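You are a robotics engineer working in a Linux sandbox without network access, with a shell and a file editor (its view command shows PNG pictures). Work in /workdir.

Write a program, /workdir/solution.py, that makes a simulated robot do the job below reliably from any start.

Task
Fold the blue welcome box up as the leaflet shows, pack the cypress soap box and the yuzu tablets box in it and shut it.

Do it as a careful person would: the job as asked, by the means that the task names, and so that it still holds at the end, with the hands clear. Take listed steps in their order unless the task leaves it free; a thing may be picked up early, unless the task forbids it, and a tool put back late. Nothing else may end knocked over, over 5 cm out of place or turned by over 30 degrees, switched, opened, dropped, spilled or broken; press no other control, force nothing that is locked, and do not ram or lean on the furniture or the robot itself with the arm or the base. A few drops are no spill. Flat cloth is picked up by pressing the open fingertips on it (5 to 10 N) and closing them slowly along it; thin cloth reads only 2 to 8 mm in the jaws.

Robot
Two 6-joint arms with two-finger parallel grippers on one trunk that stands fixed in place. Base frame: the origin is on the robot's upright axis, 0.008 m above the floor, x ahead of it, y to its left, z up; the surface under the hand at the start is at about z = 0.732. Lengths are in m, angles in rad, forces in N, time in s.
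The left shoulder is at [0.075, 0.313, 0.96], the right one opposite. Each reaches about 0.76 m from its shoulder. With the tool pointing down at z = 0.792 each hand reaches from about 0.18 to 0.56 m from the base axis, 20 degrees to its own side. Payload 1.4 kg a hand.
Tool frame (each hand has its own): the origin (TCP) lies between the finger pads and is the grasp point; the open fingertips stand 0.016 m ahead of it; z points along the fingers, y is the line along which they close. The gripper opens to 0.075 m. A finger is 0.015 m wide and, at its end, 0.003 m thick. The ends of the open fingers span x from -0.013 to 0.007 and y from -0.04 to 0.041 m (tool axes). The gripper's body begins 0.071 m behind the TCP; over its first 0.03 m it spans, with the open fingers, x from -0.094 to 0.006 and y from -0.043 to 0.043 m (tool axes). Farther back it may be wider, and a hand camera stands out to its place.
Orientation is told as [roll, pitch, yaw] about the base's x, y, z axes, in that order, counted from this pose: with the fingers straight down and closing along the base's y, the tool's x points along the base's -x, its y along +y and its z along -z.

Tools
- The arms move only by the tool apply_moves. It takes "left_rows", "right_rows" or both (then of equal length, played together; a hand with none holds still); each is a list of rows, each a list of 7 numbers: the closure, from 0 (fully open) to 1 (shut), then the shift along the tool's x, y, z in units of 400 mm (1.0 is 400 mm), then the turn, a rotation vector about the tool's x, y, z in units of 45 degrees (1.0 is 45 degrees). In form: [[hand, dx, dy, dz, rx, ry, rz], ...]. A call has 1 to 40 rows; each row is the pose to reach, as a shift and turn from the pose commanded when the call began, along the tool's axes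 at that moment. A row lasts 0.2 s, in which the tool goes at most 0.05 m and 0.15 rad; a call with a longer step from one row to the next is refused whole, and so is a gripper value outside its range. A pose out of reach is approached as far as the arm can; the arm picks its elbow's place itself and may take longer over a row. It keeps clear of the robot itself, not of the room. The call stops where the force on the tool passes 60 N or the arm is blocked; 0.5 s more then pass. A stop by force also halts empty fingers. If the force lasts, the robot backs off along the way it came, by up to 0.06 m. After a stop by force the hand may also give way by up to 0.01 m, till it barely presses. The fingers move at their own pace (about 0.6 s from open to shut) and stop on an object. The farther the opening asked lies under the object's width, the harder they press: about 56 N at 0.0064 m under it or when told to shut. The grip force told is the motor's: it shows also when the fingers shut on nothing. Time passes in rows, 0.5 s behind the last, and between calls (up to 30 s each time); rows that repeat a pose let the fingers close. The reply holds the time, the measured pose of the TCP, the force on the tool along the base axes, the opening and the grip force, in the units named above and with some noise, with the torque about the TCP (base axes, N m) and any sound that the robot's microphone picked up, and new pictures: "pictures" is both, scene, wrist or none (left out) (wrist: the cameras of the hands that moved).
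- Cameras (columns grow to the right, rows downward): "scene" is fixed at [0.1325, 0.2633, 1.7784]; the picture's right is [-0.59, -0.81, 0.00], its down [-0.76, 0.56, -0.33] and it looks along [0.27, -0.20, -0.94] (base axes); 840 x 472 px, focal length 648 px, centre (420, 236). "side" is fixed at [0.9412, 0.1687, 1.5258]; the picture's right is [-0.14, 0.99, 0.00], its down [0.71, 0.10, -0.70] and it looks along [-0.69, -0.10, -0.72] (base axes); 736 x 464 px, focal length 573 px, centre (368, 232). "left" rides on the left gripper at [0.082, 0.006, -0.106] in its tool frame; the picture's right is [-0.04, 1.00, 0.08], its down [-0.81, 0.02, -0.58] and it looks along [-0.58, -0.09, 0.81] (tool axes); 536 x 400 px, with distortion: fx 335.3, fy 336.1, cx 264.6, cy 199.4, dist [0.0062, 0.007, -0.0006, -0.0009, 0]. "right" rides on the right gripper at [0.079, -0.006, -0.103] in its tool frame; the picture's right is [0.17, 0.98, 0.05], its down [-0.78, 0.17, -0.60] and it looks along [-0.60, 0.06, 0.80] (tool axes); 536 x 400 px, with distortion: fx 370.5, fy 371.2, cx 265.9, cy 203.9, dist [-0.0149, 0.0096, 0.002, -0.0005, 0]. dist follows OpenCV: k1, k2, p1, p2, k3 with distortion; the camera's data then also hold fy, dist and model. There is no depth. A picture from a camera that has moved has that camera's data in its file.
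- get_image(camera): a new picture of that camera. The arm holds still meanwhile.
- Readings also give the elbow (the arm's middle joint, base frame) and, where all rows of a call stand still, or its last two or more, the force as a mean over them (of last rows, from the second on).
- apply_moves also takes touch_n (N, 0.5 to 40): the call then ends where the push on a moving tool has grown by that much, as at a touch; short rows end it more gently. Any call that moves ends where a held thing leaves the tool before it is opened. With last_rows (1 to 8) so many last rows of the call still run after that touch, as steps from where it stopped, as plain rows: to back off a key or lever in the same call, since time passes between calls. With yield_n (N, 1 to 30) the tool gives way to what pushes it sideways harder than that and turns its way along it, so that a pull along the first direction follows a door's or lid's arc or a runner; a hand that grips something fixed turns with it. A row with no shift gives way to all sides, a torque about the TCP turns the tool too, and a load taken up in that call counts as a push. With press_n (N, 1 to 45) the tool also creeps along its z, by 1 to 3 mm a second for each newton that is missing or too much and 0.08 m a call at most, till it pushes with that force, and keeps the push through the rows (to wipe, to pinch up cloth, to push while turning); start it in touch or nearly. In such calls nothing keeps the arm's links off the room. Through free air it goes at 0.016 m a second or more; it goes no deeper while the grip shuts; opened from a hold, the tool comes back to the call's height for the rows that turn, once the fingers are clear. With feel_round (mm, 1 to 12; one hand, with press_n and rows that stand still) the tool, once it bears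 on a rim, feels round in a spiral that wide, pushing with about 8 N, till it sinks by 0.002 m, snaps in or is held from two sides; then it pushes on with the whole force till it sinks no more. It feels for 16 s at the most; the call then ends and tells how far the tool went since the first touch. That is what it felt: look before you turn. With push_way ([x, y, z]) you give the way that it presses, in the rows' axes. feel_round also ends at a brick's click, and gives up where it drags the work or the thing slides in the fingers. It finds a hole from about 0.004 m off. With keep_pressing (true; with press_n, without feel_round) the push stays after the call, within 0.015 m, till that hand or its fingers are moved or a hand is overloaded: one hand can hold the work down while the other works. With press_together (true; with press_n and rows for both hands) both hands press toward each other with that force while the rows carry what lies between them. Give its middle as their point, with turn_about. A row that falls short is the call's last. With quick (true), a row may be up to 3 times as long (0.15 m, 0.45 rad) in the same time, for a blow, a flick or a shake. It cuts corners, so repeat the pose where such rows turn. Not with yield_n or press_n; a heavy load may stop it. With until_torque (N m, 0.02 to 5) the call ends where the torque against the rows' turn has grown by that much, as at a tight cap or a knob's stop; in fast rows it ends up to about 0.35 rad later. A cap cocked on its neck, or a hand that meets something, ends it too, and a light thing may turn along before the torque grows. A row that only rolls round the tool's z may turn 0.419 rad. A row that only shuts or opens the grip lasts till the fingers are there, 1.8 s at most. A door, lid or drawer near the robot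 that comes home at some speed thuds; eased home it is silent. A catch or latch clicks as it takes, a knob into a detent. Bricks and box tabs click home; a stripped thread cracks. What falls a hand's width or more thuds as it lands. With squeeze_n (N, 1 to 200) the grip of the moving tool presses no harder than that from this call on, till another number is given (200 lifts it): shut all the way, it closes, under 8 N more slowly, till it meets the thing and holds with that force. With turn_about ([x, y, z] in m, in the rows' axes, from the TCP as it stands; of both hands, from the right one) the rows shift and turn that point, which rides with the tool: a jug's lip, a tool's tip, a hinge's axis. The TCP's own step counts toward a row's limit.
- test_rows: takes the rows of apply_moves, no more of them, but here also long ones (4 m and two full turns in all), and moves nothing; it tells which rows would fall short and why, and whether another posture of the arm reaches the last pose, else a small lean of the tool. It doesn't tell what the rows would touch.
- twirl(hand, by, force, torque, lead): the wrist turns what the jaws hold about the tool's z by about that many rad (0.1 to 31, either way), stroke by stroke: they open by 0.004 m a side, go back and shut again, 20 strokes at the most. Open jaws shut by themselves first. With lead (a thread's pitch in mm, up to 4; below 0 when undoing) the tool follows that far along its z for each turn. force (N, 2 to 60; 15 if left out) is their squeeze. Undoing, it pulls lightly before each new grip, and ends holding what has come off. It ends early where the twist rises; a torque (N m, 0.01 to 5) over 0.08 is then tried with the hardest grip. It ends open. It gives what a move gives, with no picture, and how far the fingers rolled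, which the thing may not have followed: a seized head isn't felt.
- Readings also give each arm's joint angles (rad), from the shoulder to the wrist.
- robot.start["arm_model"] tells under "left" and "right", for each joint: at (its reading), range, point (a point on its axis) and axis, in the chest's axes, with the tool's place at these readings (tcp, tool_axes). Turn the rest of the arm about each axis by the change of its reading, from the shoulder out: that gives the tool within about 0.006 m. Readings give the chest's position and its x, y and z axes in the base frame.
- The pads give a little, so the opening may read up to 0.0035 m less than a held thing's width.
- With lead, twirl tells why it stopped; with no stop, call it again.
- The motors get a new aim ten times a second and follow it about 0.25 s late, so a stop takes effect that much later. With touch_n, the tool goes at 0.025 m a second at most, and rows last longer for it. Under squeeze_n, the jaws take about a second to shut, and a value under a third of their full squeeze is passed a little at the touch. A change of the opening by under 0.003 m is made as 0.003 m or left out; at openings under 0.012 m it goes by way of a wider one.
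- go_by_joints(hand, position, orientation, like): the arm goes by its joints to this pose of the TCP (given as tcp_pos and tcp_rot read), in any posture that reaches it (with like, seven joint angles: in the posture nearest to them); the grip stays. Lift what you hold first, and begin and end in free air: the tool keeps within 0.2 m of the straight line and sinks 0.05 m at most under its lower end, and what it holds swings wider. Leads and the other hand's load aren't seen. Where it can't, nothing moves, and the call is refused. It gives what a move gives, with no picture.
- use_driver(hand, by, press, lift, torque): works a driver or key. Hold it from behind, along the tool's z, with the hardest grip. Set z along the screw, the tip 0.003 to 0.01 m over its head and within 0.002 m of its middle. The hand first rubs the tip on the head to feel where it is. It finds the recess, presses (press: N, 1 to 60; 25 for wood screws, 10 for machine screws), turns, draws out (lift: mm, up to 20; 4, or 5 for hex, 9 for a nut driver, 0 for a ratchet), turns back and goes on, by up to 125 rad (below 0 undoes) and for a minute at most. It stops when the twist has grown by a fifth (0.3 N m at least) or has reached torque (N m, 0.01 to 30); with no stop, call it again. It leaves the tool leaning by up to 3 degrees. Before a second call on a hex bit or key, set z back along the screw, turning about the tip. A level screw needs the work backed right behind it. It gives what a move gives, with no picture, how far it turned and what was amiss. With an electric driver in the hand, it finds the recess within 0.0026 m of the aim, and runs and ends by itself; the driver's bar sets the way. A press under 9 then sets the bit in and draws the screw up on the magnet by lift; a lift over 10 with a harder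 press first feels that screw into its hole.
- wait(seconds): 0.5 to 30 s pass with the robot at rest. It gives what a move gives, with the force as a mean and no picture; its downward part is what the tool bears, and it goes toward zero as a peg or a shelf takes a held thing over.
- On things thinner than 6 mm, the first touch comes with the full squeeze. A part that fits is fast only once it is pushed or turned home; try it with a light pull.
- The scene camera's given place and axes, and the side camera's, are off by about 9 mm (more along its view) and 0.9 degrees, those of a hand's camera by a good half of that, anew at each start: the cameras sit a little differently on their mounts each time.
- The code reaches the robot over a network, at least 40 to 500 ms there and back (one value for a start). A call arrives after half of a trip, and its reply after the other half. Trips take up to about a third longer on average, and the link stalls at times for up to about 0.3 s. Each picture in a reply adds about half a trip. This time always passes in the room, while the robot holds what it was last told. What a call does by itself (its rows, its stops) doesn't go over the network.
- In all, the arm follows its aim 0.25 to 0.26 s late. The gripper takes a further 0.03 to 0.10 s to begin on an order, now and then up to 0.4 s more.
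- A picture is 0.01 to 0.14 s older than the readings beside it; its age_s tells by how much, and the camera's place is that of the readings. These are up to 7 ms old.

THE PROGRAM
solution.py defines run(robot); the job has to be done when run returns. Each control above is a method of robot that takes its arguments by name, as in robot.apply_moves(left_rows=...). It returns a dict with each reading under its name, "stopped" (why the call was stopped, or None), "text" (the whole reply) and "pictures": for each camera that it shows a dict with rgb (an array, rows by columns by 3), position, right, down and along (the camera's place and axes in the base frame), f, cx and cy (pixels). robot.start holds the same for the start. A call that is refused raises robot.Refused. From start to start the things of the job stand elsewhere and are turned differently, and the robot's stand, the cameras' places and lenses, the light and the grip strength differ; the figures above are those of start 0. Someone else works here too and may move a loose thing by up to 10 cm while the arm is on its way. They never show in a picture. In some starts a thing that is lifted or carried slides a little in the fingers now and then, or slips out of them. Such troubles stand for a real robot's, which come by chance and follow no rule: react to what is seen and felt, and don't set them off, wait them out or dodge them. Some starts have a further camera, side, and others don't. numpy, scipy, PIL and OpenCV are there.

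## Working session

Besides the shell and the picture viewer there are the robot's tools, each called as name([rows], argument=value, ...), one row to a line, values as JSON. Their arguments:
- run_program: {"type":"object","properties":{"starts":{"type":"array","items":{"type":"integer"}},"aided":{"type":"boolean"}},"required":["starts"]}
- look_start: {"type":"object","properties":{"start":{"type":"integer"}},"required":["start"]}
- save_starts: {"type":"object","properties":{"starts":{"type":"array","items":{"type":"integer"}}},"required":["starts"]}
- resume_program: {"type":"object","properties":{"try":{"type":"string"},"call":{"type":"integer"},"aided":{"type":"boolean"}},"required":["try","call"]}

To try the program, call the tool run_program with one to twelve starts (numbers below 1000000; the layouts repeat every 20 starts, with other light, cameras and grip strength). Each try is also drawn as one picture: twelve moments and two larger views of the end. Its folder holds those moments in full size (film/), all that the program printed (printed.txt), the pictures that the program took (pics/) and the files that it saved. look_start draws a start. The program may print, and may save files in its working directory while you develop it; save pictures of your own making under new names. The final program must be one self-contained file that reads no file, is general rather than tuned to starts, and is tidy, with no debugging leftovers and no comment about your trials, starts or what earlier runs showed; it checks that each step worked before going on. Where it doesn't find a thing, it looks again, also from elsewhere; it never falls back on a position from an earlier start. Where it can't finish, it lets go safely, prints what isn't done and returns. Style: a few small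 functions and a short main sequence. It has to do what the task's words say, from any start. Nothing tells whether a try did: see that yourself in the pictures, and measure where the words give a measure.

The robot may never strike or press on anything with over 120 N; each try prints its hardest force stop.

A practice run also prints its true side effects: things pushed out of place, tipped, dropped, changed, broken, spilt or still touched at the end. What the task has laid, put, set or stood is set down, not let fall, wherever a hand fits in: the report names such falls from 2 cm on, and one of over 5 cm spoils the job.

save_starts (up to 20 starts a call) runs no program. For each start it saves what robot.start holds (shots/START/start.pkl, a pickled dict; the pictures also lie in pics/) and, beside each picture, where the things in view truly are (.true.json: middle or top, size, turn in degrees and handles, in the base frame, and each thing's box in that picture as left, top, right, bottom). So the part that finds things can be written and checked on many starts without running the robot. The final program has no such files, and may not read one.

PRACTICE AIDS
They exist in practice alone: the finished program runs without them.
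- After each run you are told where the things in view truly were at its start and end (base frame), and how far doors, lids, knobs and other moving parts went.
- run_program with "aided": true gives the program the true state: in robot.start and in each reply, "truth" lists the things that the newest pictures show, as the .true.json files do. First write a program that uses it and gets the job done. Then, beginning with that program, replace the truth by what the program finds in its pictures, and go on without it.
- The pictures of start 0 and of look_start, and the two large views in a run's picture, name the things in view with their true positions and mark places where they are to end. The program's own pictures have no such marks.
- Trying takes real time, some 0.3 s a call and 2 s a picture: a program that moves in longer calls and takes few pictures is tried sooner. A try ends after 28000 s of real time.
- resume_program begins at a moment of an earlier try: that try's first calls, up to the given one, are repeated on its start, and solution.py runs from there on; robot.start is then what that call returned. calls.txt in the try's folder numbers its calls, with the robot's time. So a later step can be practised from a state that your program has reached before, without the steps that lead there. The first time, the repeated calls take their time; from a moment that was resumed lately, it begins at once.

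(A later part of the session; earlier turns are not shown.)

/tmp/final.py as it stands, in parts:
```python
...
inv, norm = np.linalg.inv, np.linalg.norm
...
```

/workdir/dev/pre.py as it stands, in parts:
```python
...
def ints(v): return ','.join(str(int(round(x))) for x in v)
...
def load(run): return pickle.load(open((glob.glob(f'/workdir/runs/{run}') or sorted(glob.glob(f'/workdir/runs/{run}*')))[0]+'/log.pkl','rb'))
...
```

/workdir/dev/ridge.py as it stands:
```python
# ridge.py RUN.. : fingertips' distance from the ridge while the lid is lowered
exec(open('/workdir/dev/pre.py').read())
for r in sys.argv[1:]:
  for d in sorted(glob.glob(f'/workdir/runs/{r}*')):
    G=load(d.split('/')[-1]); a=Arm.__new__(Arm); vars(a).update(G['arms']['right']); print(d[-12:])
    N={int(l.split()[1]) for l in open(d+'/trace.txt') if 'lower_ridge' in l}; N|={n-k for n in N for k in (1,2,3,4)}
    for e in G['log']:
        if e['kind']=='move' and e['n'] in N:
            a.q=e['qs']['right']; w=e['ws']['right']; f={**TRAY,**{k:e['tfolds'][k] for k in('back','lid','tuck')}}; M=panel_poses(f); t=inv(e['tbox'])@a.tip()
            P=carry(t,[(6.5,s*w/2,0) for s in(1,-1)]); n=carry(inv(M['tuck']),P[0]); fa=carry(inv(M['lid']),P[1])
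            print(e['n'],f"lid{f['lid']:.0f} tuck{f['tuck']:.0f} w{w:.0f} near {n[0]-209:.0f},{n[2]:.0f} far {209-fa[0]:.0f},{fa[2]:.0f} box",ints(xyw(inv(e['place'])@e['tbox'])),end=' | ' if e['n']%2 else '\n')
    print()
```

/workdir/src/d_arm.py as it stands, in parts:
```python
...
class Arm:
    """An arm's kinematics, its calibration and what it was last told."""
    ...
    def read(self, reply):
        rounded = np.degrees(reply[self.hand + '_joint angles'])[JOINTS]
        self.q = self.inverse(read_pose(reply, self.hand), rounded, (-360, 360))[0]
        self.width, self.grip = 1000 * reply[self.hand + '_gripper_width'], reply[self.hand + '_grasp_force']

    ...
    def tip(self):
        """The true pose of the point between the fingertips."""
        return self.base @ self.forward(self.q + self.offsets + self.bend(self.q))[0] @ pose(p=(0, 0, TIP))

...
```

```bash
cd /workdir; python3 dev/ridge.py 128_start59 2>&1 | head -70; cat src/i_shut.py
```

```text
/128_start59
564 lid2 tuck55 w2 near 17,-1 far -12,12 box 1,-1,1
565 lid2 tuck50 w30 near 64,-22 far -67,6 box 1,-1,1 | 566 lid2 tuck54 w50 near 38,-5 far -28,-22 box 1,-1,1
567 lid13 tuck91 w52 near 35,-1 far 16,-14 box 1,-1,1 | 568 lid17 tuck104 w45 near 36,-1 far 25,-6 box 1,-1,1
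569 lid19 tuck105 w45 near 36,-1 far 26,-6 box 1,-1,1 | 570 lid26 tuck103 w48 near 36,-2 far 29,-7 box 1,-1,1
571 lid32 tuck102 w48 near 36,-1 far 30,-7 box 1,-1,1 | 572 lid33 tuck106 w45 near 36,-1 far 28,-6 box 1,-1,1
573 lid33 tuck111 w45 near 39,-1 far 31,-4 box 1,-1,1 | 574 lid33 tuck114 w45 near 44,-2 far 30,-2 box 1,-1,1
575 lid33 tuck115 w45 near 45,-2 far 31,-1 box 1,-1,1 | 576 lid33 tuck116 w45 near 46,-2 far 31,-1 box 1,-1,1
577 lid33 tuck116 w45 near 46,-2 far 31,-1 box 1,-1,1 | 578 lid33 tuck117 w45 near 46,-2 far 32,-1 box 1,-1,1
579 lid33 tuck117 w45 near 47,-2 far 32,-1 box 1,-1,1 | 580 lid33 tuck117 w45 near 47,-2 far 32,-0 box 1,-1,1
581 lid33 tuck117 w45 near 47,-2 far 32,-0 box 1,-1,1 | 582 lid33 tuck117 w45 near 47,-2 far 32,-0 box 1,-1,1
583 lid33 tuck118 w45 near 47,-2 far 33,-1 box 1,-1,1 | 584 lid33 tuck118 w45 near 47,-2 far 33,-1 box 1,-1,1
585 lid33 tuck118 w45 near 47,-2 far 33,-1 box 1,-1,1 | 586 lid33 tuck118 w45 near 47,-2 far 33,-1 box 1,-1,1
587 lid33 tuck118 w45 near 47,-2 far 33,-0 box 1,-1,1 | 588 lid33 tuck118 w45 near 47,-2 far 33,-0 box 1,-1,1
589 lid33 tuck118 w45 near 47,-2 far 33,-0 box 1,-1,1 | 590 lid33 tuck118 w45 near 47,-2 far 33,-0 box 1,-1,1
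591 lid33 tuck118 w45 near 47,-2 far 33,-0 box 1,-1,1 | 607 lid13 tuck70 w53 near 1,-59 far -47,-71 box -1,-1,0 | 608 lid13 tuck70 w52 near 40,-6 far -5,-14 box -2,-1,0
609 lid20 tuck91 w50 near 30,-1 far 21,-15 box -2,-1,0 | 610 lid24 tuck100 w45 near 30,-1 far 26,-10 box -2,-1,0
611 lid22 tuck100 w45 near 30,-0 far 26,-10 box -2,-1,0 | 612 lid24 tuck102 w45 near 30,-0 far 28,-10 box -2,-1,0
613 lid28 tuck102 w45 near 30,-1 far 29,-9 box -2,-1,0 | 614 lid32 tuck104 w45 near 30,-0 far 29,-10 box -2,-1,0
615 lid38 tuck106 w45 near 30,-0 far 31,-10 box -2,-1,0 | 616 lid44 tuck109 w45 near 30,0 far 33,-10 box -2,-1,0
617 lid48 tuck109 w45 near 30,0 far 33,-10 box -2,-1,0 | 618 lid55 tuck110 w45 near 30,0 far 35,-10 box -2,-1,0
619 lid59 tuck109 w45 near 30,1 far 34,-10 box -2,-1,0 | 620 lid64 tuck108 w45 near 30,1 far 33,-10 box -2,-1,0
621 lid69 tuck107 w45 near 31,1 far 33,-9 box -2,-1,0 | 


# ---------------------------------------------------------------- shutting

RIDGE = -15.  # the lid is led from a little beyond its middle, toward the holding hand, about which the box would turn


def riding(panel, folds, way):
    """A waypoint whose pose is given over the flat blank, carried along with a panel."""
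    return panel_poses({**TRAY, **folds})[panel] @ way[0], way[1]


def fold_wing(rig, hand):
    """Sweeps a wing round with one finger and pinches it toward the lid, which the other finger backs."""
    def way(deg, force=0., inset=0.):
        reach = np.interp(deg, (60, 130), (125, 120)) - inset
        point, normal = on('left wing', {**TRAY, 'left wing': deg}, 163, reach, -2.5)
        width = np.interp(deg, (90, 135), (60, 55.5 - point[0]))
        return at(*point, out=60, width=width, spot=(-5, -width / 2, 0), push=force * normal * (deg > now - 10))

    now = rig.folds[hand + ' wing']
    grip_front(rig, OTHER[hand])
    rig.go(hand, [shifted(way(-25), -30, 90, 30), shifted(way(-25), 0, 40, 15), way(-25)])
    for arc in ((0, 15, 30, 45), (60, 75, 90), (105, 120, 135)):
        rig.go(hand, [way(deg, np.interp(deg, (45, 105, 120, 135), (5, 3, 3, 2))) for deg in arc])
    rig.go(hand, [way(150, 1), way(167)], hold=20)
    rig.go(hand, [way(deg, 0, 7) for deg in (145, 130, 115, 100, 80)])
    rig.go(hand, [shifted(way(80), 0, 60, 20), PARK])
    free_front(rig, OTHER[hand])


def holds_side(rig, hand):
    """Whether a finger that presses hard on the top of a side wall is still up there."""
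    return rig.trail(hand)[2] < 13.5


def fold_tuck(rig, hand):
    """Takes the tuck flap by its faces and turns it over."""
    def way(deg, lid=0., reach=22., width=0.):
        return riding('tuck', {'tuck': deg, 'lid': lid}, at(209 + reach, 30, 0, out=20, back=-90, width=width))

    now = rig.folds['tuck'], rig.folds['lid']
    rig.go(hand, [shifted(way(*now, 40, 50), 0, 120, 10), way(*now, 40, 50), way(*now, 22, 50)])
    rig.go(hand, way(*now, 22, 16), hold=2)
    rig.go(hand, way(*now), hold=3, squeeze_n=30)
    for deg in np.linspace(now[0] + 10, 95, 8):
        rig.go(hand, way(deg, -deg / 7.5), hold=20 if deg == 95 else 0)
        if not holds_side(rig, OTHER[hand]):
            raise Trouble('the holding finger has slipped off')
    rig.go(hand, [way(deg, (58 - deg) / 2.9) for deg in np.linspace(95, 58, 4)], hold=1)
    rig.go(hand, [way(58, 0, 22, 30)] * 3 + [way(58, 0, 70, 30), way(20, 0, 70, 30)], squeeze_n=200)
    rig.folds.update(lid=1., tuck=50.)


def ridge_way(lid, tuck, slack, force=0., reach=34.):
    """The open jaws astride the fold between the lid and the tuck flap, with the near fingertip on the flap."""
    point, normal = on('tuck', {**TRAY, 'back': 91, 'lid': lid, 'tuck': tuck}, 209 + reach, RIDGE, -CARD / 2)
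    tilt = np.interp(lid, (0, 25), (np.interp(tuck, (60, 110), (-5, 5)), 30))
    width = (reach * sin(tuck) + CARD / 2) / cos(tilt) + slack
    return at(*point, out=20, back=lid - tilt, width=width, spot=(6.5, -width / 2, 0), push=force * normal)


def lower_ridge(rig, hand):
    """Leads the lid down by the tuck flap, which the fingertip's distance from the hinge keeps bent just far enough."""
    lid, lead = 18, np.zeros(3)
    for _ in range(24):
        rig.go(hand, shifted(ridge_way(lid, np.interp(lid, (18, 30, 45), (98, 102, 110)), 6.5, 4), *lead))
        miss = (rig.trail(hand) - lead) * (1, 0, 1)
        lead, lid = np.clip(lead + .7 * miss, -20, 20), lid + 5 * (norm(miss) < 5)
        if lid > 68:
            return
    raise Trouble('the lid does not come down')


def lid_way(deg, force=0., width=65., tilt=0.):
    """The far fingertip on the lid."""
    point, normal = on('lid', {**TRAY, 'lid': deg}, 175.5, RIDGE, -2)
    return at(*point, out=20, back=tilt, width=width, spot=(6.5, width / 2, 0), push=force * normal)


def hold_side(rig, hand):
    """Presses the box on the table by the top of a side wall, out of the lid's way; lightly first, in case of a miss."""
    for y in (88, 85.5, 91):
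        top = at(0, y, 61, yaw=0, out=40, width=OPEN, spot=(0, -OPEN / 2, 0))
        hold(rig, hand, pushing(top, 0, 0, -9))
        if rig.trail(hand)[2] < 7:
            rig.go(hand, [pushing(top, 0, 0, -force) for force in range(12, 35, 2)])
            if holds_side(rig, hand):
                rig.look(hands=[OTHER[hand]])
                return
        let_go(rig, hand)
        rig.look(hands=[OTHER[hand]])
    raise Trouble('the finger does not find the top of the side wall')


def open_lid(rig, hand):
    """Pushes a lid whose tuck flap has missed back up, and beyond, so that it stays upright."""
    def way(lid):
        edge = on('tuck', {**TRAY, 'lid': lid, 'tuck': rig.folds['tuck']}, 261, 10, 0)[0]
        return at(*edge - (3, 0, 14), out=20, push=(2, 0, 0))

    hold_side(rig, OTHER[hand])
    ways = [way(lid) for lid in np.linspace(rig.folds['lid'] + 5, -42, 12)]
    rig.go(hand, [shifted(ways[0], -30, 0, z) for z in (70, 0)])
    rig.go(hand, ways, hold=20)
    rig.go(hand, [*ways[:-6:-1], shifted(ways[-5], -90, 0, 20), PARK])
    let_go(rig, OTHER[hand])


def press_lid(rig, hand, *approach):
    """Presses the lid home, once its tuck flap is in, till its crease has set, and eases off."""
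    rig.go(hand, [*approach, lid_way(90, 5)])
    rig.go(hand, lid_way(90, 12), hold=100)
    rig.go(hand, [*(lid_way(90, force) for force in range(10, -1, -2)), shifted(lid_way(90), 0, 0, 15)], step=.7)
    rig.go(hand, shifted(lid_way(90), 0, 0, 100))


def close_lid(rig, hand):
    """Brings the lid down with the tuck flap bent in, so that it passes behind the front wall."""
    hold_side(rig, OTHER[hand])
    if rig.folds['tuck'] < 40:
        fold_tuck(rig, hand)
    else:
        rig.go(hand, shifted(ridge_way(0, 30, 35), 0, 120, 30))
    rig.go(hand, [ridge_way(rig.folds['lid'], deg, slack, reach=39) for deg, slack in ((30, 35), (48, 20))])
    rig.go(hand, [ridge_way(lid, deg, 12, force, 37) for lid, deg, force in ((5, 60, 3), (9, 75, 4), (11, 90, 4))], step=8)
    lower_ridge(rig, hand)
    rig.go(hand, lid_way(73, 3, 38, 28), step=1)
    rig.go(hand, lid_way(76, 4, 44, 15), step=1)
    rig.go(hand, lid_way(82, 4), step=1.5)
    press_lid(rig, hand)
    let_go(rig, OTHER[hand])


def shut(rig):
    states = [{'lid': lid, 'tuck': tuck} for lid in range(-9, 94, 3) for tuck in (0, 40, 55, 70, min(105, 178 - lid))]
    for _ in range(5):
        if rig.folds['lid'] < 20:
            for hand in HANDS:
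                crease(rig, hand + ' wing', 89, 78, fold_wing, hand)
            attempt(rig, close_lid, 'right')
        elif rig.folds['lid'] < 62:
            attempt(rig, open_lid, 'right')
        else:
            attempt(rig, press_lid, 'right', shifted(lid_way(90), 0, 0, 100))
        rig.look(states)
        if rig.folds['lid'] > 87:
            return
    raise Trouble(f"the lid stands open by {90 - rig.folds['lid']:.0f} degrees")
```

```bash
cd /workdir && ls -d */128_start59 2>/dev/null; D=$(ls -d */128_start59); ls $D $D/film; cat dev/tr.sh; bash dev/tr.sh 128_start59 2>/dev/null | awk '$1>=555 && $1<=612' | cut -c1-230 | head -70
```

```text
runs/128_start59
runs/128_start59:
calls.txt
film
film.png
log.pkl
pics
printed.txt
solution.py
states.pkl
trace.txt

runs/128_start59/film:
00_0s.png
01_112s.png
02_251s.png
03_450s.png
04_628s.png
05_845s.png
06_952s.png
07_1006s.png
08_1111s.png
09_1162s.png
10_1280s.png
11_1397s.png
#!/bin/bash
# tr.sh RUN [from to]: summary, or all lines between two calls
for d in /workdir/runs/$1*; do
if [ -z "$2" ]; then echo "== $(basename $d)"; grep '^0' $d/trace.txt | cut -d' ' -f2- | awk '{ if ($2=="look"||$2=="near") { $1=""; printf "%s", $0 } else printf "\n%s", $0 } END {print ""}' | sed 's/ look / > /g'
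else awk -v a=$2 -v b=$3 '$2>=a && $2<=b' $d/trace.txt | cut -d' ' -f2-; fi; done
591 TROUBLE the lid does not come down
594   c 17,0,-87 z3 t0 y 9,-5,92 z22 t0 > 371,-9,0 e0,0,0 lid13+1 tuck70-1
601 close_lid right > 371,-11,0 e1,0,0
```

```bash
cd /workdir && sed -n '560,600p' runs/128_start59/calls.txt | cut -c1-140; cat dev/ridge.py; cat dev/rp.py
```

```text
560 1226.0 s apply_moves
561 1227.4 s apply_moves
562 1228.6 s apply_moves
563 1233.9 s apply_moves
564 1236.3 s apply_moves
565 1239.6 s apply_moves
566 1241.3 s apply_moves
567 1243.8 s apply_moves
568 1245.5 s apply_moves
569 1246.5 s apply_moves
570 1247.6 s apply_moves
571 1248.7 s apply_moves
572 1250.4 s apply_moves
573 1251.5 s apply_moves
574 1252.6 s apply_moves
575 1253.7 s apply_moves
576 1254.8 s apply_moves
577 1255.9 s apply_moves
578 1257.0 s apply_moves
579 1258.1 s apply_moves
580 1259.1 s apply_moves
581 1260.2 s apply_moves
582 1261.2 s apply_moves
583 1262.3 s apply_moves
584 1263.4 s apply_moves
585 1264.5 s apply_moves
586 1265.6 s apply_moves
587 1266.7 s apply_moves
588 1267.9 s apply_moves
589 1268.9 s apply_moves
590 1270.0 s apply_moves
591 1271.1 s apply_moves
592 1274.6 s apply_moves
593 1279.9 s apply_moves
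594 1281.2 s apply_moves
595 1281.6 s get_image
596 1282.2 s get_image
597 1282.7 s get_image
598 1285.3 s apply_moves
599 1285.7 s get_image
600 1286.2 s get_image
# ridge.py RUN.. : fingertips' distance from the ridge while the lid is lowered
exec(open('/workdir/dev/pre.py').read())
for r in sys.argv[1:]:
  for d in sorted(glob.glob(f'/workdir/runs/{r}*')):
    G=load(d.split('/')[-1]); a=Arm.__new__(Arm); vars(a).update(G['arms']['right']); print(d[-12:])
    N={int(l.split()[1]) for l in open(d+'/trace.txt') if 'lower_ridge' in l}; N|={n-k for n in N for k in (1,2,3,4)}
    for e in G['log']:
        if e['kind']=='move' and e['n'] in N:
            a.q=e['qs']['right']; w=e['ws']['right']; f={**TRAY,**{k:e['tfolds'][k] for k in('back','lid','tuck')}}; M=panel_poses(f); t=inv(e['tbox'])@a.tip()
            P=carry(t,[(6.5,s*w/2,0) for s in(1,-1)]); n=carry(inv(M['tuck']),P[0]); fa=carry(inv(M['lid']),P[1])
            print(e['n'],f"lid{f['lid']:.0f} tuck{f['tuck']:.0f} w{w:.0f} near {n[0]-209:.0f},{n[2]:.0f} far {209-fa[0]:.0f},{fa[2]:.0f} box",ints(xyw(inv(e['place'])@e['tbox'])),end=' | ' if e['n']%2 else '\n')
    print()
# rp.py RUN name,name,.. w h scale cols : crops round the blue from saved pictures -> v/m.png
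exec(open('/workdir/dev/pre.py').read())
O=[];w,h,s=int(sys.argv[3]),int(sys.argv[4]),float(sys.argv[5])
for n in sys.argv[2].split(','):
    f=glob.glob(f'/workdir/runs/{sys.argv[1]}/pics/{int(n[:-1]):03d}_{n[-1]}*.png')[0]
    im=cv2.imread(f); c=im.astype(float); m=((c[...,0]-c[...,2])/(c.sum(2)+30)>.1).astype(np.uint8)
    k,l,st,ce=cv2.connectedComponentsWithStats(cv2.dilate(m,np.ones((9,9)))); i=1+(st[1:,4]*(st[1:,1]+st[1:,3]<im.shape[0])).argmax() if k>1 else 0; x,y=ce[i]
    o=cv2.resize(cv2.getRectSubPix(im,(w,h),(float(x),float(y))),None,fx=s,fy=s,interpolation=cv2.INTER_CUBIC)
    o=(255*(o/255.)**.65).astype(np.uint8); cv2.putText(o,n,(3,16),0,.6,(0,0,255),2); O.append(o)
grid(O,int(sys.argv[6]))
```

```bash
cd /workdir && cat > /tmp/q.py <<'E'
exec(open('/workdir/dev/pre.py').read())
G=load('128_start59'); a=Arm.__new__(Arm); vars(a).update(G['arms']['right'])
for e in G['log']:
    if e['kind']=='move' and 563<=e['n']<=592 and e['n']%2:
        a.q=e['qs']['right']; t=inv(e['tbox'])@a.tip()
        print(e['n'],{k:round(v) for k,v in e['tfolds'].items() if k in('back','lid','tuck','left wing','right wing','left side','right side','front')},ints(t[:3,3]),[k for k in e if k not in('tfolds',)] if e['n']==563 else '', np.round(a.q,2))
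E
python3 /tmp/q.py; grep -n "lower_ridge" runs/128_start59/trace.txt | cut -c1-200 | head -26
```

```text
563 {'front': 89, 'back': 87, 'lid': -5, 'tuck': 89, 'left wing': 90, 'right wing': 93} 50,-29,162 ['kind', 'n', 'tag', 'frame', 'place', 'folds', 'tbox', 'items', 'qs', 'ws'] [ 53.8  31.5 146.2 -79.7 122.5 -81.7]
565 {'front': 89, 'back': 90, 'lid': 2, 'tuck': 50, 'left wing': 90, 'right wing': 93} 26,-30,223  [ 41.2  13.4  92.1  46.3  85.9 -51. ]
567 {'front': 89, 'back': 91, 'lid': 13, 'tuck': 91, 'left wing': 90, 'right wing': 93} 17,20,148  [ 40.5  37.8  69.9  60.5  71.4 -46.2]
569 {'front': 89, 'back': 91, 'lid': 19, 'tuck': 105, 'left wing': 90, 'right wing': 93} 8,21,134  [ 40.9  36.9  74.6  56.8  70.7 -45.3]
571 {'front': 89, 'back': 91, 'lid': 32, 'tuck': 102, 'left wing': 90, 'right wing': 93} -6,21,122  [ 44.6  29.1  90.1  42.8  77.  -42.6]
573 {'front': 89, 'back': 91, 'lid': 33, 'tuck': 111, 'left wing': 90, 'right wing': 93} -7,21,117  [ 46.8  25.6  97.6  34.3  81.9 -41.9]
575 {'front': 89, 'back': 91, 'lid': 33, 'tuck': 115, 'left wing': 90, 'right wing': 93} -9,23,113  [ 49.6  22.4 105.3  25.   87.8 -41. ]
577 {'front': 89, 'back': 91, 'lid': 33, 'tuck': 116, 'left wing': 90, 'right wing': 93} -10,23,111  [ 50.   22.2 106.3  23.7  88.8 -40.7]
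579 {'front': 89, 'back': 91, 'lid': 33, 'tuck': 117, 'left wing': 90, 'right wing': 93} -9,23,111  [ 50.   22.2 106.5  23.2  88.8 -40.7]
581 {'front': 89, 'back': 91, 'lid': 33, 'tuck': 117, 'left wing': 90, 'right wing': 93} -10,23,110  [ 50.1  22.1 107.   22.6  89.1 -40.5]
583 {'front': 89, 'back': 91, 'lid': 33, 'tuck': 118, 'left wing': 90, 'right wing': 93} -9,23,110  [ 50.1  22.1 106.9  22.6  89.  -40.6]
585 {'front': 90, 'back': 91, 'lid': 33, 'tuck': 118, 'left wing': 90, 'right wing': 93} -9,23,110  [ 50.1  22.1 106.9  22.6  89.  -40.6]
587 {'front': 90, 'back': 91, 'lid': 33, 'tuck': 118, 'left wing': 90, 'right wing': 93} -9,23,110  [ 50.1  22.1 107.   22.6  89.  -40.5]
589 {'front': 90, 'back': 91, 'lid': 33, 'tuck': 118, 'left wing': 90, 'right wing': 93} -9,23,110  [ 50.1  22.1 107.   22.6  89.  -40.5]
591 {'front': 90, 'back': 91, 'lid': 33, 'tuck': 118, 'left wing': 90, 'right wing': 93} -9,23,110  [ 50.1  22.1 107.   22.6  89.  -40.5]
496:1 568 lower_ridge+4 lid=17 tuck=104|| r 11,-20,136 e2,1,-4
497:1 569 lower_ridge+4 lid=19|| r 9,-20,134 e6,1,-2
498:1 570 lower_ridge+4 lid=26|| r 1,-20,128 e7,1,-1
499:1 571 lower_ridge+4 lid=32 tuck=102|| r -6,-20,122 e7,1,0
500:1 572 lower_ridge+4 tuck=106|| r -7,-20,120 e10,1,4
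501:1 573 lower_ridge+4 tuck=111|| r -7,-21,117 e13,1,5
502:1 574 lower_ridge+4 tuck=114|| r -8,-21,114 e17,0,9
503:1 575 lower_ridge+4 || r -9,-22,113 e21,-1,12
504:1 576 lower_ridge+4 tuck=116|| r -9,-22,112 e24,-1,14
505:1 577 lower_ridge+4 || r -9,-22,111 e25,-1,15
506:1 578 lower_ridge+4 || r -9,-22,111 e25,-1,17
507:1 579 lower_ridge+4 || r -9,-22,111 e25,-1,18
508:1 580 lower_ridge+4 || r -9,-22,110 e25,-1,19
509:1 581 lower_ridge+4 tuck=117|| r -9,-22,110 e25,-1,20
510:1 582 lower_ridge+4 || r -9,-22,110 e25,-1,21
511:1 583 lower_ridge+4 lid=33|| r -9,-22,110 e25,-1,21
512:1 584 lower_ridge+4 || r -9,-22,110 e25,-1,21
513:1 585 lower_ridge+4 || r -9,-22,110 e25,-1,21
514:1 586 lower_ridge+4 || r -9,-22,110 e25,-1,21
515:1 587 lower_ridge+4 || r -9,-22,110 e25,-1,21
516:1 588 lower_ridge+4 || r -9,-22,110 e25,-1,21
517:1 589 lower_ridge+4 || r -9,-22,110 e25,-1,21
518:1 590 lower_ridge+4 || r -9,-22,110 e25,-1,21
519:1 591 lower_ridge+4 || r -9,-22,110 e25,-1,21
536:1 610 lower_ridge+4 lid=24 tuck=100|| r 7,-17,134 e-3,4,-6
537:1 611 lower_ridge+4 || r 8,-16,136 e-3,5,-8
```

```bash
cd /workdir; cat src/d_arm.py; cat src/e_rig.py
```

```text
# ---------------------------------------------------------------- the arms

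TIP = 16.3
OPEN = 75.
MIRROR = np.diag([1., -1., 1., 1.])
JOINTS = [0, 1, 3, 4, 5, 6]
MASSES = np.array([.1, 1.47, .98, .47, .4, .65])  # kg, of the link behind each joint
SAG = np.array([0, .05, .05, .35, .1, 0])  # degrees per N m that the joints' readings miss
PLAY = np.array([0, 0, 0, .12, .1, 0])
STIFFNESS = np.array([80, 80, 80, 30, 15, 15])  # N m per rad
ERRORS = np.array([2] * 6 + [15] * 3 + [1] * 3 + [3, 3, 6] + [.5] * 3)  # of the joints, the base and the camera's mount
Row = namedtuple('Row', 'q tool tip effort')


class Trouble(Exception):
    """A step has gone wrong."""


class Arm:
    """An arm's kinematics, its calibration and what it was last told."""

    def __init__(self, start, hand):
        model, chest = start['arm_model'][hand], np.array(start['chest position'])
        self.zero, self.range = (np.degrees(model[k])[JOINTS] for k in ('at', 'range'))
        self.range[2, 0] = 24  # the elbow is kept short of its dead point
        self.points = 1000 * (np.array(model['point'])[JOINTS] + chest)
        self.axes = np.array([a / norm(a) for a in np.array(model['axis'])[JOINTS]])
        self.tool = pose(Rotation.from_matrix(np.array(model['tool_axes']).T).as_matrix(), 1000 * (model['tcp'] + chest))
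        self.hand, self.offsets, self.base, self.mount = hand, np.zeros(6), np.eye(4), np.eye(4)
        self.read(start)
        self.settle(self.width)
        self.lens = start['pictures'][hand]
        self.eye = pose(p=(0, 0, -TIP)) @ self.bracket(self.lens)

    def read(self, reply):
        rounded = np.degrees(reply[self.hand + '_joint angles'])[JOINTS]
        self.q = self.inverse(read_pose(reply, self.hand), rounded, (-360, 360))[0]
        self.width, self.grip = 1000 * reply[self.hand + '_gripper_width'], reply[self.hand + '_grasp_force']

    def holds_item(self):
        return 36 < self.width < 62 and self.grip > 1

    def settle(self, width):
        """Takes the measured pose as the commanded one, as the robot does after a stop."""
        self.told = Row(self.q, self.forward(self.q)[0], self.tip(), np.r_[width, 0, 0, 0])

    def fall_short(self, before, miss):
        """Takes the last row back toward the one before, by the distance and the angle that the robot has refused."""
        s = min(1, np.dot(miss, (1, 2)) / (np.dot(gap(before.tool, self.told.tool), (1, 2)) + 1e-6))
        q, effort = self.told.q * (1 - s) + before.q * s, self.told.effort * (1 - s) + before.effort * s
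        self.told = Row(q, self.forward(q)[0], between(self.told.tip, before.tip, s), effort)

    def forward(self, q):
        """The tool's pose, and a point and the axis of each joint."""
        m, points, axes = np.eye(4), [], []
        for point, axis, deg in zip(self.points, self.axes, q - self.zero):
            m = m @ about(point, axis, deg)
            points.append(carry(m, point))
            axes.append(m[:3, :3] @ axis)
        return m @ self.tool, np.array(points), np.array(axes)

    def inverse(self, goal, q, limits):
        """The joint angles near q for a pose of the tool, and by how much they miss it."""
        for _ in range(30):
            m, points, axes = self.forward(q)
            miss = np.r_[goal[:3, 3] - m[:3, 3], 3 * to_vec(goal[:3, :3] @ m[:3, :3].T)]
            if norm(miss) < .02:
                break
            j = np.vstack([np.radians(np.cross(axes, m[:3, 3] - points)).T, 3 * axes.T])
            for _ in range(2):  # once more without the joints that are at their limits
                step = np.linalg.solve(j.T @ j + 1e-3 * np.eye(6), j.T @ miss)
                j = j * (np.clip(q + step, *limits) != q)
            q = np.clip(q + step * min(1, 25 / np.abs(step).max()), *limits)
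        return q, norm(miss)

    def bend(self, q):
        """How far the joints give under the arm's own weight, beyond their readings."""
        tool, p, axes = self.forward(q)
        middles = np.array([p[1], *(p[1:4] + p[2:5]) / 2, p[5], carry(tool, (-44, 0, -85))])
        load = np.array([np.cross(MASSES[j:] @ (middles[j:] - p[j]), (0, 0, -.00981)) @ axes[j] for j in range(6)])
        return SAG * load + PLAY * np.tanh(load / .03)

    def tip(self):
        """The true pose of the point between the fingertips."""
        return self.base @ self.forward(self.q + self.offsets + self.bend(self.q))[0] @ pose(p=(0, 0, TIP))

    def bracket(self, pic):
        """The camera's pose on the tool, as its data give it."""
        return inv(self.forward(self.q)[0]) @ camera_pose(pic)

    def camera(self, pic):
        return self.tip() @ pose(p=(0, 0, -TIP)) @ self.bracket(pic) @ self.mount

    def sees(self, tip, points):
        """How many of the points the camera has in view at that pose of the tip."""
        uv = project(self.lens, tip @ self.eye, points) / self.lens['rgb'].shape[1::-1]
        return np.all((uv > .04) & (uv < (.96, .75)), 1).sum()

    def command(self, tip, push, q):
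        """The joint angles to ask for so that the tip is at that pose and pushes with that force, and the miss."""
        tip = inv(self.base) @ tip
        true, miss = self.inverse(tip @ pose(p=(0, 0, -TIP)), q + self.offsets, self.range.T)
        _, points, axes = self.forward(true)
        torques = np.cross(axes, tip[:3, 3] - points) @ (push @ self.base[:3, :3]) / 1000
        return true - self.offsets - self.bend(true - self.offsets) + torques * (np.degrees(1 / STIFFNESS) + SAG), miss

    def row(self, tip, effort, q):
        q, miss = self.command(tip, effort[1:], q)
        if miss > 60:
            raise Trouble(f'a pose is out of the {self.hand} hand\'s reach')
        return Row(q, self.forward(q)[0], tip, effort)

    def encode(self, row):
        m = inv(self.told.tool) @ row.tool
        return np.r_[np.clip(1 - row.effort[0] / OPEN, 0, 1), m[:3, 3] / 400, to_vec(m[:3, :3]) / 45].tolist()

    def room(self, tip):
        """The margin that a pose of the tip leaves to the joints' limits and to the stand's beam."""
        q, miss = self.command(tip, np.zeros(3), np.array([0., 40, 80, 50, 90, 0]))
        parts = carry(self.forward(q)[0], [(-44, 0, -78), (90, 0, -118)])
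        beam = np.hypot(parts[:, 0] - 145, np.maximum(parts[:, 2] - 880, 0)) - (79, 55)
        return min(*(q - self.range[:, 0]), *(self.range[:, 1] - q), *beam) - miss

    def calibrate(self, sightings, place):
        """Fits the joints' offsets, the base and the camera's mount to pictures of the flat blank."""
        def camera(x, q, bracket):
            return nudge(x[6:12]) @ inv(place) @ self.forward(q + x[:6])[0] @ bracket @ nudge(x[12:])

        def misses(x):
            slips = [(weight, inv(seen) @ camera(x, q, bracket)) for q, bracket, seen, weight in fits]
            return np.concatenate([weight @ np.r_[m[:3, 3], to_vec(m[:3, :3])] for weight, m in slips])

        x, fits = np.zeros(18), []
        for q, bracket, pic in sightings:
            fit = fit_camera(View(pic, place @ camera(x, q, bracket)), place, (1, 4) if len(fits) > 3 else (1, 4, 12))
            if fit:
                spread = .64 * inv(fit[1]) + np.diag([.3] * 3 + [.08] * 3) ** 2
                fits.append((q, bracket, fit[0], np.linalg.cholesky(inv(spread)).T))
                x, _ = solve(misses, ERRORS, 3 if len(fits) > 4 else 100, x)
        if len(fits) < 6 or np.median(np.abs(misses(x))) > 2:
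            return None
        return x[:6], place @ nudge(x[6:12]) @ inv(place), nudge(x[12:])


# ---------------------------------------------------------------- moving and looking

def at(x, y, z, yaw=-90., out=0., back=0., lean=0., swing=0., width=0., spot=(0, 0, 0), push=(0, 0, 0)):
    """A waypoint: the pose that puts a spot near the tip (tool axes) at x, y, z, and the effort (opening and push).

    The hand leans toward its own side by out, toward the robot by back and toward its camera by lean; swing turns the
    leaning hand about the upright."""
    tip = pose(rz(swing) @ ry(-back) @ rx(-out) @ rz(yaw) @ ry(-lean) @ DOWN, (x, y, z)) @ pose(p=np.negative(spot))
    return tip, np.r_[width, push].astype(float)


def shifted(way, *shift):
    return pose(p=shift) @ way[0], way[1]


def pushing(way, *push):
    return way[0], np.r_[way[1][0], push]


def opened(way, width):
    return way[0], np.r_[width, way[1][1:]]


def mirrored(hand, m):
    return m if hand == 'left' else MIRROR @ m @ MIRROR


TABLE = 740.
SHOULDER = np.array([75., 313.])
HOME = pose(p=(380, 0, TABLE))  # where the box is folded
PARK = at(-105, 225, 175, yaw=-60, out=20, width=OPEN)
ABREAST = at(10, 215, 175, yaw=-105, out=20, width=OPEN)
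AWAY = at(-180, 530, 210, yaw=-30, width=OPEN)


class Rig:
    """The robot with its arms and cameras, and the box as it was last seen."""

    def __init__(self, robot):
        self.robot, self.arms = robot, {hand: Arm(robot.start, hand) for hand in HANDS}
        self.scene = camera_pose(robot.start['pictures']['scene'])
        self.frame, self.place, self.folds, self.heard = HOME, HOME, dict.fromkeys(PANELS, 0.), ''
        self.goal, self.busy, self.gains = HOME[0, 3], 'left', dict.fromkeys(('scene', *HANDS), 1.)

    def in_place(self, slack=1):
        """Whether the box lies straight ahead, at the distance that is its goal for now."""
        off = self.place[0, 3] - self.goal, self.place[1, 3], gap(self.place, HOME)[1]
        return np.all(np.abs(off) < np.multiply(slack, (12, 20, 4)))

    def own(self, hand, m):
        """A pose as it is written in that hand's waypoints."""
        return mirrored(hand, inv(self.frame) @ m)

    def here(self, hand):
        """The hand's last waypoint, without its push."""
        told = self.arms[hand].told
        return pushing((self.own(hand, told.tip), told.effort), 0, 0, 0)

    def trail(self, hand):
        """How far the hand has stayed short of its last waypoint."""
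        return (self.here(hand)[0] - self.own(hand, self.arms[hand].tip()))[:3, 3]

    def room(self, hand, way):
        return self.arms[hand].room(self.frame @ mirrored(hand, way[0]))

    def sees(self, hand, way, points):
        return self.arms[hand].sees(self.frame @ mirrored(hand, way[0]), points)

    def plan(self, ways, step):
        """Rows, each for all hands that move, on straight lines through the waypoints."""
        rows = [{hand: self.arms[hand].told for hand in ways}]
        for i in range(max(map(len, ways.values()))):
            was, goals = rows[-1], {}
            for hand, way in ways.items():
                tip, (width, x, y, z) = way[min(i, len(way) - 1)]
                goals[hand] = self.frame @ mirrored(hand, tip), np.r_[width, self.frame[:3, :3] @ (x, SIDE[hand] * y, z)]
            count = 1 + int(max(max(*np.divide(gap(was[hand].tip, tip), (step, 7)), norm((effort - was[hand].effort)[1:]) / 6)
                                for hand, (tip, effort) in goals.items()))
            for s in np.arange(1, count + 1) / count:
                rows.append({hand: self.arms[hand].row(between(was[hand].tip, tip, s),
                                                       was[hand].effort * (1 - s) + effort * s, rows[-1][hand].q)
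                             for hand, (tip, effort) in goals.items()})
        return rows[1:]

    def bridge(self, rows):
        """The rows with more of them between those that lie too far apart for the robot."""
        out = [{hand: self.arms[hand].told for hand in rows[0]}]
        for row in rows:
            was = out[-1]
            count = 1 + int(max(max(np.divide(gap(was[hand].tool, r.tool), (45, 7.8))) for hand, r in row.items()))
            for s in np.arange(1, count + 1) / count:
                angles = {hand: was[hand].q * (1 - s) + r.q * s for hand, r in row.items()}
                out.append({hand: row[hand]._replace(q=q, tool=self.arms[hand].forward(q)[0]) for hand, q in angles.items()})
        return out[1:]

    def go(self, hand, way, other=None, step=35., hold=0, **options):
        """Moves a hand, and with it the other one, through waypoints and holds the last for so many rows."""
        rows = self.plan({h: w if isinstance(w, list) else [w] for h, w in ((hand, way), (OTHER[hand], other)) if w}, step)
        rows, self.busy = rows + rows[-1:] * hold, hand
        while rows:
            rows, options = self.play(self.bridge(rows), options), {}

    def play(self, rows, options):
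        """Sends one call's worth of rows and gives those that remain."""
        told = {hand: arm.told for hand, arm in self.arms.items()}
        reply = self.robot.apply_moves(**{hand + '_rows': [self.arms[hand].encode(row[hand]) for row in rows[:40]]
                                          for hand in rows[0]}, **options)
        text, steps = reply['text'], [{**told, **row} for row in [told, *rows]]
        ended = re.search(r'(?:in |\()row (\d+)', text)
        done = int(ended.group(1)) if ended else min(40, len(rows))
        self.heard += ' '.join(re.findall(r'heard.*', text))
        for hand, arm in self.arms.items():
            arm.read(reply)
            arm.told = steps[done][hand]
            short = re.search(hand + r' hand out of reach.*?short by ([\d.]+) m and ([\d.]+) rad', text)
            if reply['stopped']:
                arm.settle(arm.told.effort[0])
            elif short:
                arm.fall_short(steps[done - 1][hand], np.array(short.groups(), float) * (1000, 57.3))
        if reply['stopped'] and 'left the tool' in text:
            return steps[done + 1:] or steps[-1:]
        if reply['stopped'] or ended and any(gap(self.arms[h].told.tip, row.tip)[0] > 15 for h, row in rows[-1].items()):
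            raise Trouble(f"a move has ended early ({reply['stopped'] or 'out of reach'})")
        return [] if ended else rows[40:]

    def park(self, way=PARK):
        self.frame = HOME
        self.go('left', way, way, hold=1, squeeze_n=200)
        for hand, arm in self.arms.items():
            if np.greater(gap(arm.told.tip, arm.tip()), (9, 4)).any():
                arm.settle(OPEN)
                self.go(hand, way, hold=1)

    def withdraw(self, hand):
        """Lowers a small box that the hand still holds, lets go and lifts the hand off the work."""
        arm = self.arms[hand]
        if arm.holds_item():
            self.go(hand, shifted(self.here(hand), 0, 0, 5 - self.here(hand)[0][2, 3]), step=10)
        for share in (0, .2, .5):  # a hand that cannot rise as it is turned turns toward PARK on the way
            tip, effort = self.own(hand, arm.tip()), np.r_[min(OPEN, arm.width + 10), 0, 0, 0]
            high = pose(between(tip, PARK[0], share)[:3, :3], (*tip[:2, 3], max(130, tip[2, 3])))
            with suppress(Trouble):
                self.go(hand, [(tip, effort)] * 4 + [(high, effort), PARK], squeeze_n=200)
                return

    def retreat(self):
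        """Takes away first the hand that was at work, and then the one that may be holding the box."""
        self.frame = HOME
        for hand in (self.busy, OTHER[self.busy]):
            self.withdraw(hand)
        self.park()

    def view(self, camera):
        pic = cooled(self.robot.get_image(camera=camera)['pictures'][camera], self.gains[camera])
        return View(pic, self.scene if camera == 'scene' else self.arms[camera].camera(pic))

    def balance(self, camera, views):
        """Undoes a camera's warm cast, where the flat blank looks grey in these views; gives them corrected."""
        points = carry(self.place, [list(product(range(-90, 240, 10), range(-80, 81, 10), [CARD]))])
        ratios = [blue / red for view in views
                  for red, _, blue in sample(view.pic['rgb'], project(view.pic, view.camera, points))[0] if red]
        gain = BLUE / np.clip(np.percentile(ratios + [BLUE], 70), 1, BLUE)
        self.gains[camera] *= gain
        return [View(cooled(view.pic, gain), view.camera) for view in views]

    def look(self, *choices, hands=HANDS):
        """Sees where the box is and how it is folded, and makes its frame that of the next moves."""
        views = [self.view(camera) for camera in ('scene', *hands)]
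        if self.folds['front'] > 45 and any({'front', 'lid'} & set(choice[0]) for choice in choices):
            self.park(ABREAST)  # only from here do an upright front wall and a low lid stand out against the table
            views += [self.view(hand) for hand in HANDS]
            self.park()
        self.place, self.folds, count = track_box(views, self.place, self.folds, choices)
        self.frame = self.place
        expected = sum(len(view.borders(inv(self.place) @ view.camera, self.folds)[0]) for view in views)
        if count <= expected * (.25 if hands == HANDS else .1):  # a hand at work hides a part of the box
            raise Trouble('the box is not to be seen')


def angles(name, low, high, step=3):
    return [{name: deg} for deg in range(low, high + 1, step)]


def find_blank(rig):
    """Finds the flat blank in the scene camera, and that camera's true pose over it."""
    for way in (AWAY, shifted(AWAY, 150, -100, 50), PARK):
        rig.park(way)
        view = rig.view('scene')
        rig.place, score = search_box(view, pose(p=(340, 0, TABLE)), {}, 280, range(-70, 71, 2))
        fit = score > .55 and fit_camera(*rig.balance('scene', [view]), rig.place, [1])
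        if fit:
            rig.scene = rig.place @ fit[0]
            return
    raise Trouble('the flat box is not to be seen')


SURVEY = [(-90, 10, 0, 150), (-90, -20, 20, 90), (-60, 0, -15, 150), (-30, 25, 0, 90), (0, 0, 10, 150), (0, 45, -15, 150),
          (0, -20, -15, 90), (40, 25, 20, 90), (45, 55, -10, 150), (80, 55, 20, 100), (80, 20, 0, 150), (80, 25, 30, 150)]


def survey(rig, hand):
    """Pictures of the blank from a hand's camera at each of SURVEY's yaws, leans and heights."""
    arm, rim, postures, views = rig.arms[hand], carry(rig.place, RIM), [], []
    for yaw, out, back, z in SURVEY:
        ways = [at(x - HOME[0, 3], y, z, yaw, out, back, width=OPEN)
                for x in range(240, 450, 40) for y in range(-120, 330, 40) if np.hypot(x, y) < 450]
        ways.sort(key=lambda w: -rig.sees(hand, w, rim))
        way = next((w for w in ways if rig.room(hand, w) > 8), None)
        if way:
            try:
                rig.go(hand, way, hold=2)
            except Trouble:  # a picture from where the hand has got to serves as well
                rig.go(hand, rig.here(hand), hold=2)
            views.append(rig.view(hand))
            postures.append((arm.q + arm.bend(arm.q), arm.bracket(views[-1].pic)))
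    rig.go(hand, [at(-60, 250, 190, yaw=20, width=OPEN), AWAY])
    return [(*posture, view.pic) for posture, view in zip(postures, rig.balance(hand, views))]


def calibrate(rig):
    """Finds the blank and measures both arms' errors against it."""
    for _ in range(3):
        find_blank(rig)
        fits = {hand: arm.calibrate(survey(rig, hand), rig.place) for hand, arm in rig.arms.items()}
        now = track_box([rig.view('scene')], rig.place, {}, [])[0]
        if all(fits.values()) and gap(now, rig.place)[0] < 2:
            break
    else:
        raise Trouble('the arms could not be measured against the box')
    for hand, arm in rig.arms.items():
        arm.offsets, arm.base, arm.mount = fits[hand]
    tip = HOME @ at(-60, 0, 50)[0]
    read = [arm.row(mirrored(hand, tip), np.zeros(4), arm.q).tool[:2, 3] for hand, arm in rig.arms.items()]
    centred = pose(p=(*np.mean(read, 0) - tip[:2, 3], 0))
    rig.place, rig.scene = centred @ rig.place, centred @ rig.scene
    for arm in rig.arms.values():
        arm.base = centred @ arm.base
        arm.told = arm.told._replace(tip=arm.tip())
```

```bash
cd /workdir && sed -n '470,560p' runs/128_start59/trace.txt | cut -c1-220 | grep -v "lower_ridge" ; grep -n "lower_ridge" runs/128_start59/trace.txt | cut -c1-200 | tail -12
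```

```text
1 540 fold_wing+14 rw=93|box 3,1,1| r 49,95,108 e-1,1,-1
1 541 fold_wing+15 |box 3,1,1| r -107,226,175 e-2,1,0 w73
1 542 free_front+2 || l -51,44,25 e-1,-1,0 w2
1 543 free_front+3 || l -106,225,173 e-1,0,-2
1 544 park+2 || l -106,226,173 e-1,1,-2 r -108,226,176 e-3,1,1 w73
0 547   look 376,-4,1 e-1,0,0 rw93+3
0 547 close_lid right
1 548 hold+3 || l -1,116,49 e-1,-1,1
1 549 hold+4 || l -2,116,35 e-2,-1,-2
1 550 hold_side+6 || l -8,115,29 e-8,-2,-8
0 552   look 375,-5,0 e-1,1,-1 
1 553 fold_tuck+6 || r 55,30,181 e2,0,0
1 554 fold_tuck+7 || r 55,31,178 e2,1,-3
1 555 fold_tuck+8 || r 55,31,178 e2,1,-3 w2
1 556 fold_tuck+10 lid=2 tuck=5|| r 49,31,178 e-3,1,-2 w2
1 557 fold_tuck+10 lid=4 tuck=13|| r 44,32,178 e-7,2,-2 w2
1 558 fold_tuck+10 back=90 tuck=24|| r 43,31,176 e-7,1,-1 w2
1 559 fold_tuck+10 lid=1 tuck=38|| r 45,31,175 e-5,1,0 w2
1 560 fold_tuck+10 lid=-1 tuck=51|| r 47,30,172 e-3,0,0 w2
1 561 fold_tuck+10 tuck=64|| r 48,29,169 e-2,-1,1 w2
1 562 fold_tuck+10 back=88 lid=-4 tuck=77|| r 50,29,166 e-1,-1,2 w2
1 563 fold_tuck+10 tuck=89|| r 52,29,162 e-1,-1,2 w2
1 564 fold_tuck+13 back=90 lid=2 tuck=55|| r 34,31,171 e-1,1,0 w2
1 565 fold_tuck+14 tuck=50|| r 27,30,223 e-3,0,-2
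1 566 close_lid+7 tuck=54|| r 44,-21,188 e1,0,-1
1 567 close_lid+8 lid=13 tuck=91|| r 18,-20,148 e-2,1,-4
0 591 TROUBLE the lid does not come down
1 592 withdraw+9 lid=17 tuck=70 lt=95 li=84|box -3,-3,-1| r -103,226,175 e2,1,0
1 593 withdraw+9 lid=13|box -4,-4,0| l -104,223,174 e1,-2,-1
1 594 park+2 |box -4,-4,0| l -104,223,174 e1,-2,-1 r -103,226,175 e2,1,0
0 594   c 17,0,-87 z3 t0 y 9,-5,92 z22 t0
1 598 park+2 |box -4,-4,0| l 8,213,171 e-2,-2,-4 r 8,215,173 e-2,0,-2
1 601 park+2 |box -4,-4,0| l -105,224,174 e0,-1,-1 r -104,226,174 e1,1,-1
0 601   look 371,-9,0 e0,0,0 lid13+1 tuck70-1
0 601 close_lid right
1 602 hold+3 || l 0,116,48 e0,-1,0
1 603 hold+4 || l -2,116,34 e-2,0,-3
1 604 hold_side+6 || l -8,115,29 e-8,-2,-8
0 606   look 371,-11,0 e1,0,0 
1 607 close_lid+6 || r 59,100,219 e0,1,-4
1 608 close_lid+7 || r 13,-20,167 e-2,1,-8
1 609 close_lid+8 lid=20 tuck=91|| r 12,-17,143 e-7,4,-9
1 622 close_lid+10 lid=74 tuck=105|| r -32,-17,71 e-4,4,-3
1 623 close_lid+11 lid=80 tuck=98|| r -35,-17,68 e-2,4,-7
1 624 close_lid+12 lid=86 tuck=93|| r -45,-18,66 e0,3,-8
1 625 press_lid+2 lid=92 tuck=88|| r -44,-17,60 e2,4,-4
1 626 press_lid+3 || r -45,-17,58 e2,4,-6
1 627 press_lid+3 || r -45,-17,58 e2,4,-6
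1 628 press_lid+3 || r -45,-17,58 e2,4,-6
1 629 press_lid+4 || r -49,-17,72 e-2,4,-7
1 630 press_lid+5 || r -48,-20,157 e-1,1,-8
1 631 let_go+1 |box -6,-4,0| l -2,165,146 e-2,-4,-1
1 632 park+2 |box -6,-4,0| l -104,224,173 e1,-1,-2 r -106,225,175 e-1,0,0
0 632   c 17,0,-87 z3 t0 y 9,-4,92 z22 t0
1 636 park+2 |box -6,-4,0| l 8,216,174 e-2,1,-1 r 9,215,173 e-1,0,-2
536:1 610 lower_ridge+4 lid=24 tuck=100|| r 7,-17,134 e-3,4,-6
537:1 611 lower_ridge+4 || r 8,-16,136 e-3,5,-8
538:1 612 lower_ridge+4 tuck=102|| r 7,-17,132 e0,5,-8
539:1 613 lower_ridge+4 lid=28|| r 2,-17,129 e2,4,-5
540:1 614 lower_ridge+4 lid=32 tuck=104|| r -3,-17,125 e4,5,-2
541:1 615 lower_ridge+4 lid=38 tuck=106|| r -9,-16,118 e5,5,0
542:1 616 lower_ridge+4 lid=44 tuck=109|| r -13,-17,111 e6,4,1
543:1 617 lower_ridge+4 lid=48|| r -16,-16,106 e6,5,3
544:1 618 lower_ridge+4 lid=55|| r -21,-17,97 e6,4,3
545:1 619 lower_ridge+4 lid=59|| r -23,-17,92 e6,4,5
546:1 620 lower_ridge+4 lid=64|| r -27,-17,86 e6,4,6
547:1 621 lower_ridge+4 lid=69|| r -29,-17,78 e5,4,7
```

```bash
cd /workdir && cat src/*.py > solution.py && cmp solution.py keep/sol_129.py && python3 - <<'E'
import ast,re,collections
s=open('/workdir/solution.py').read()
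t=ast.parse(s)
names=collections.Counter(re.findall(r'[A-Za-z_]\w*',s))
defs=[n.name for n in ast.walk(t) if isinstance(n,(ast.FunctionDef,ast.ClassDef))]
for n in t.body:
    if isinstance(n,ast.Assign):
        defs+=[x.id for tg in n.targets for x in ast.walk(tg) if isinstance(x,ast.Name)]
    if isinstance(n,(ast.Import,ast.ImportFrom)):
        defs+=[a.asname or a.name for a in n.names]
print('unused:',[d for d in defs if names[d]<2])
print(max(map(len,s.splitlines())), [l for l in s.splitlines() if re.search(r'truth|open\(|pickle|print\(|TEMP|TODO',l)])
E
```

```text
unused: ['run']
126 ['            print(f"Stopped, since {trouble}. Not done: {\', \'.join(name for name, _ in STEPS[n:])}.")', "    print('The box is folded, packed and shut.')"]
```

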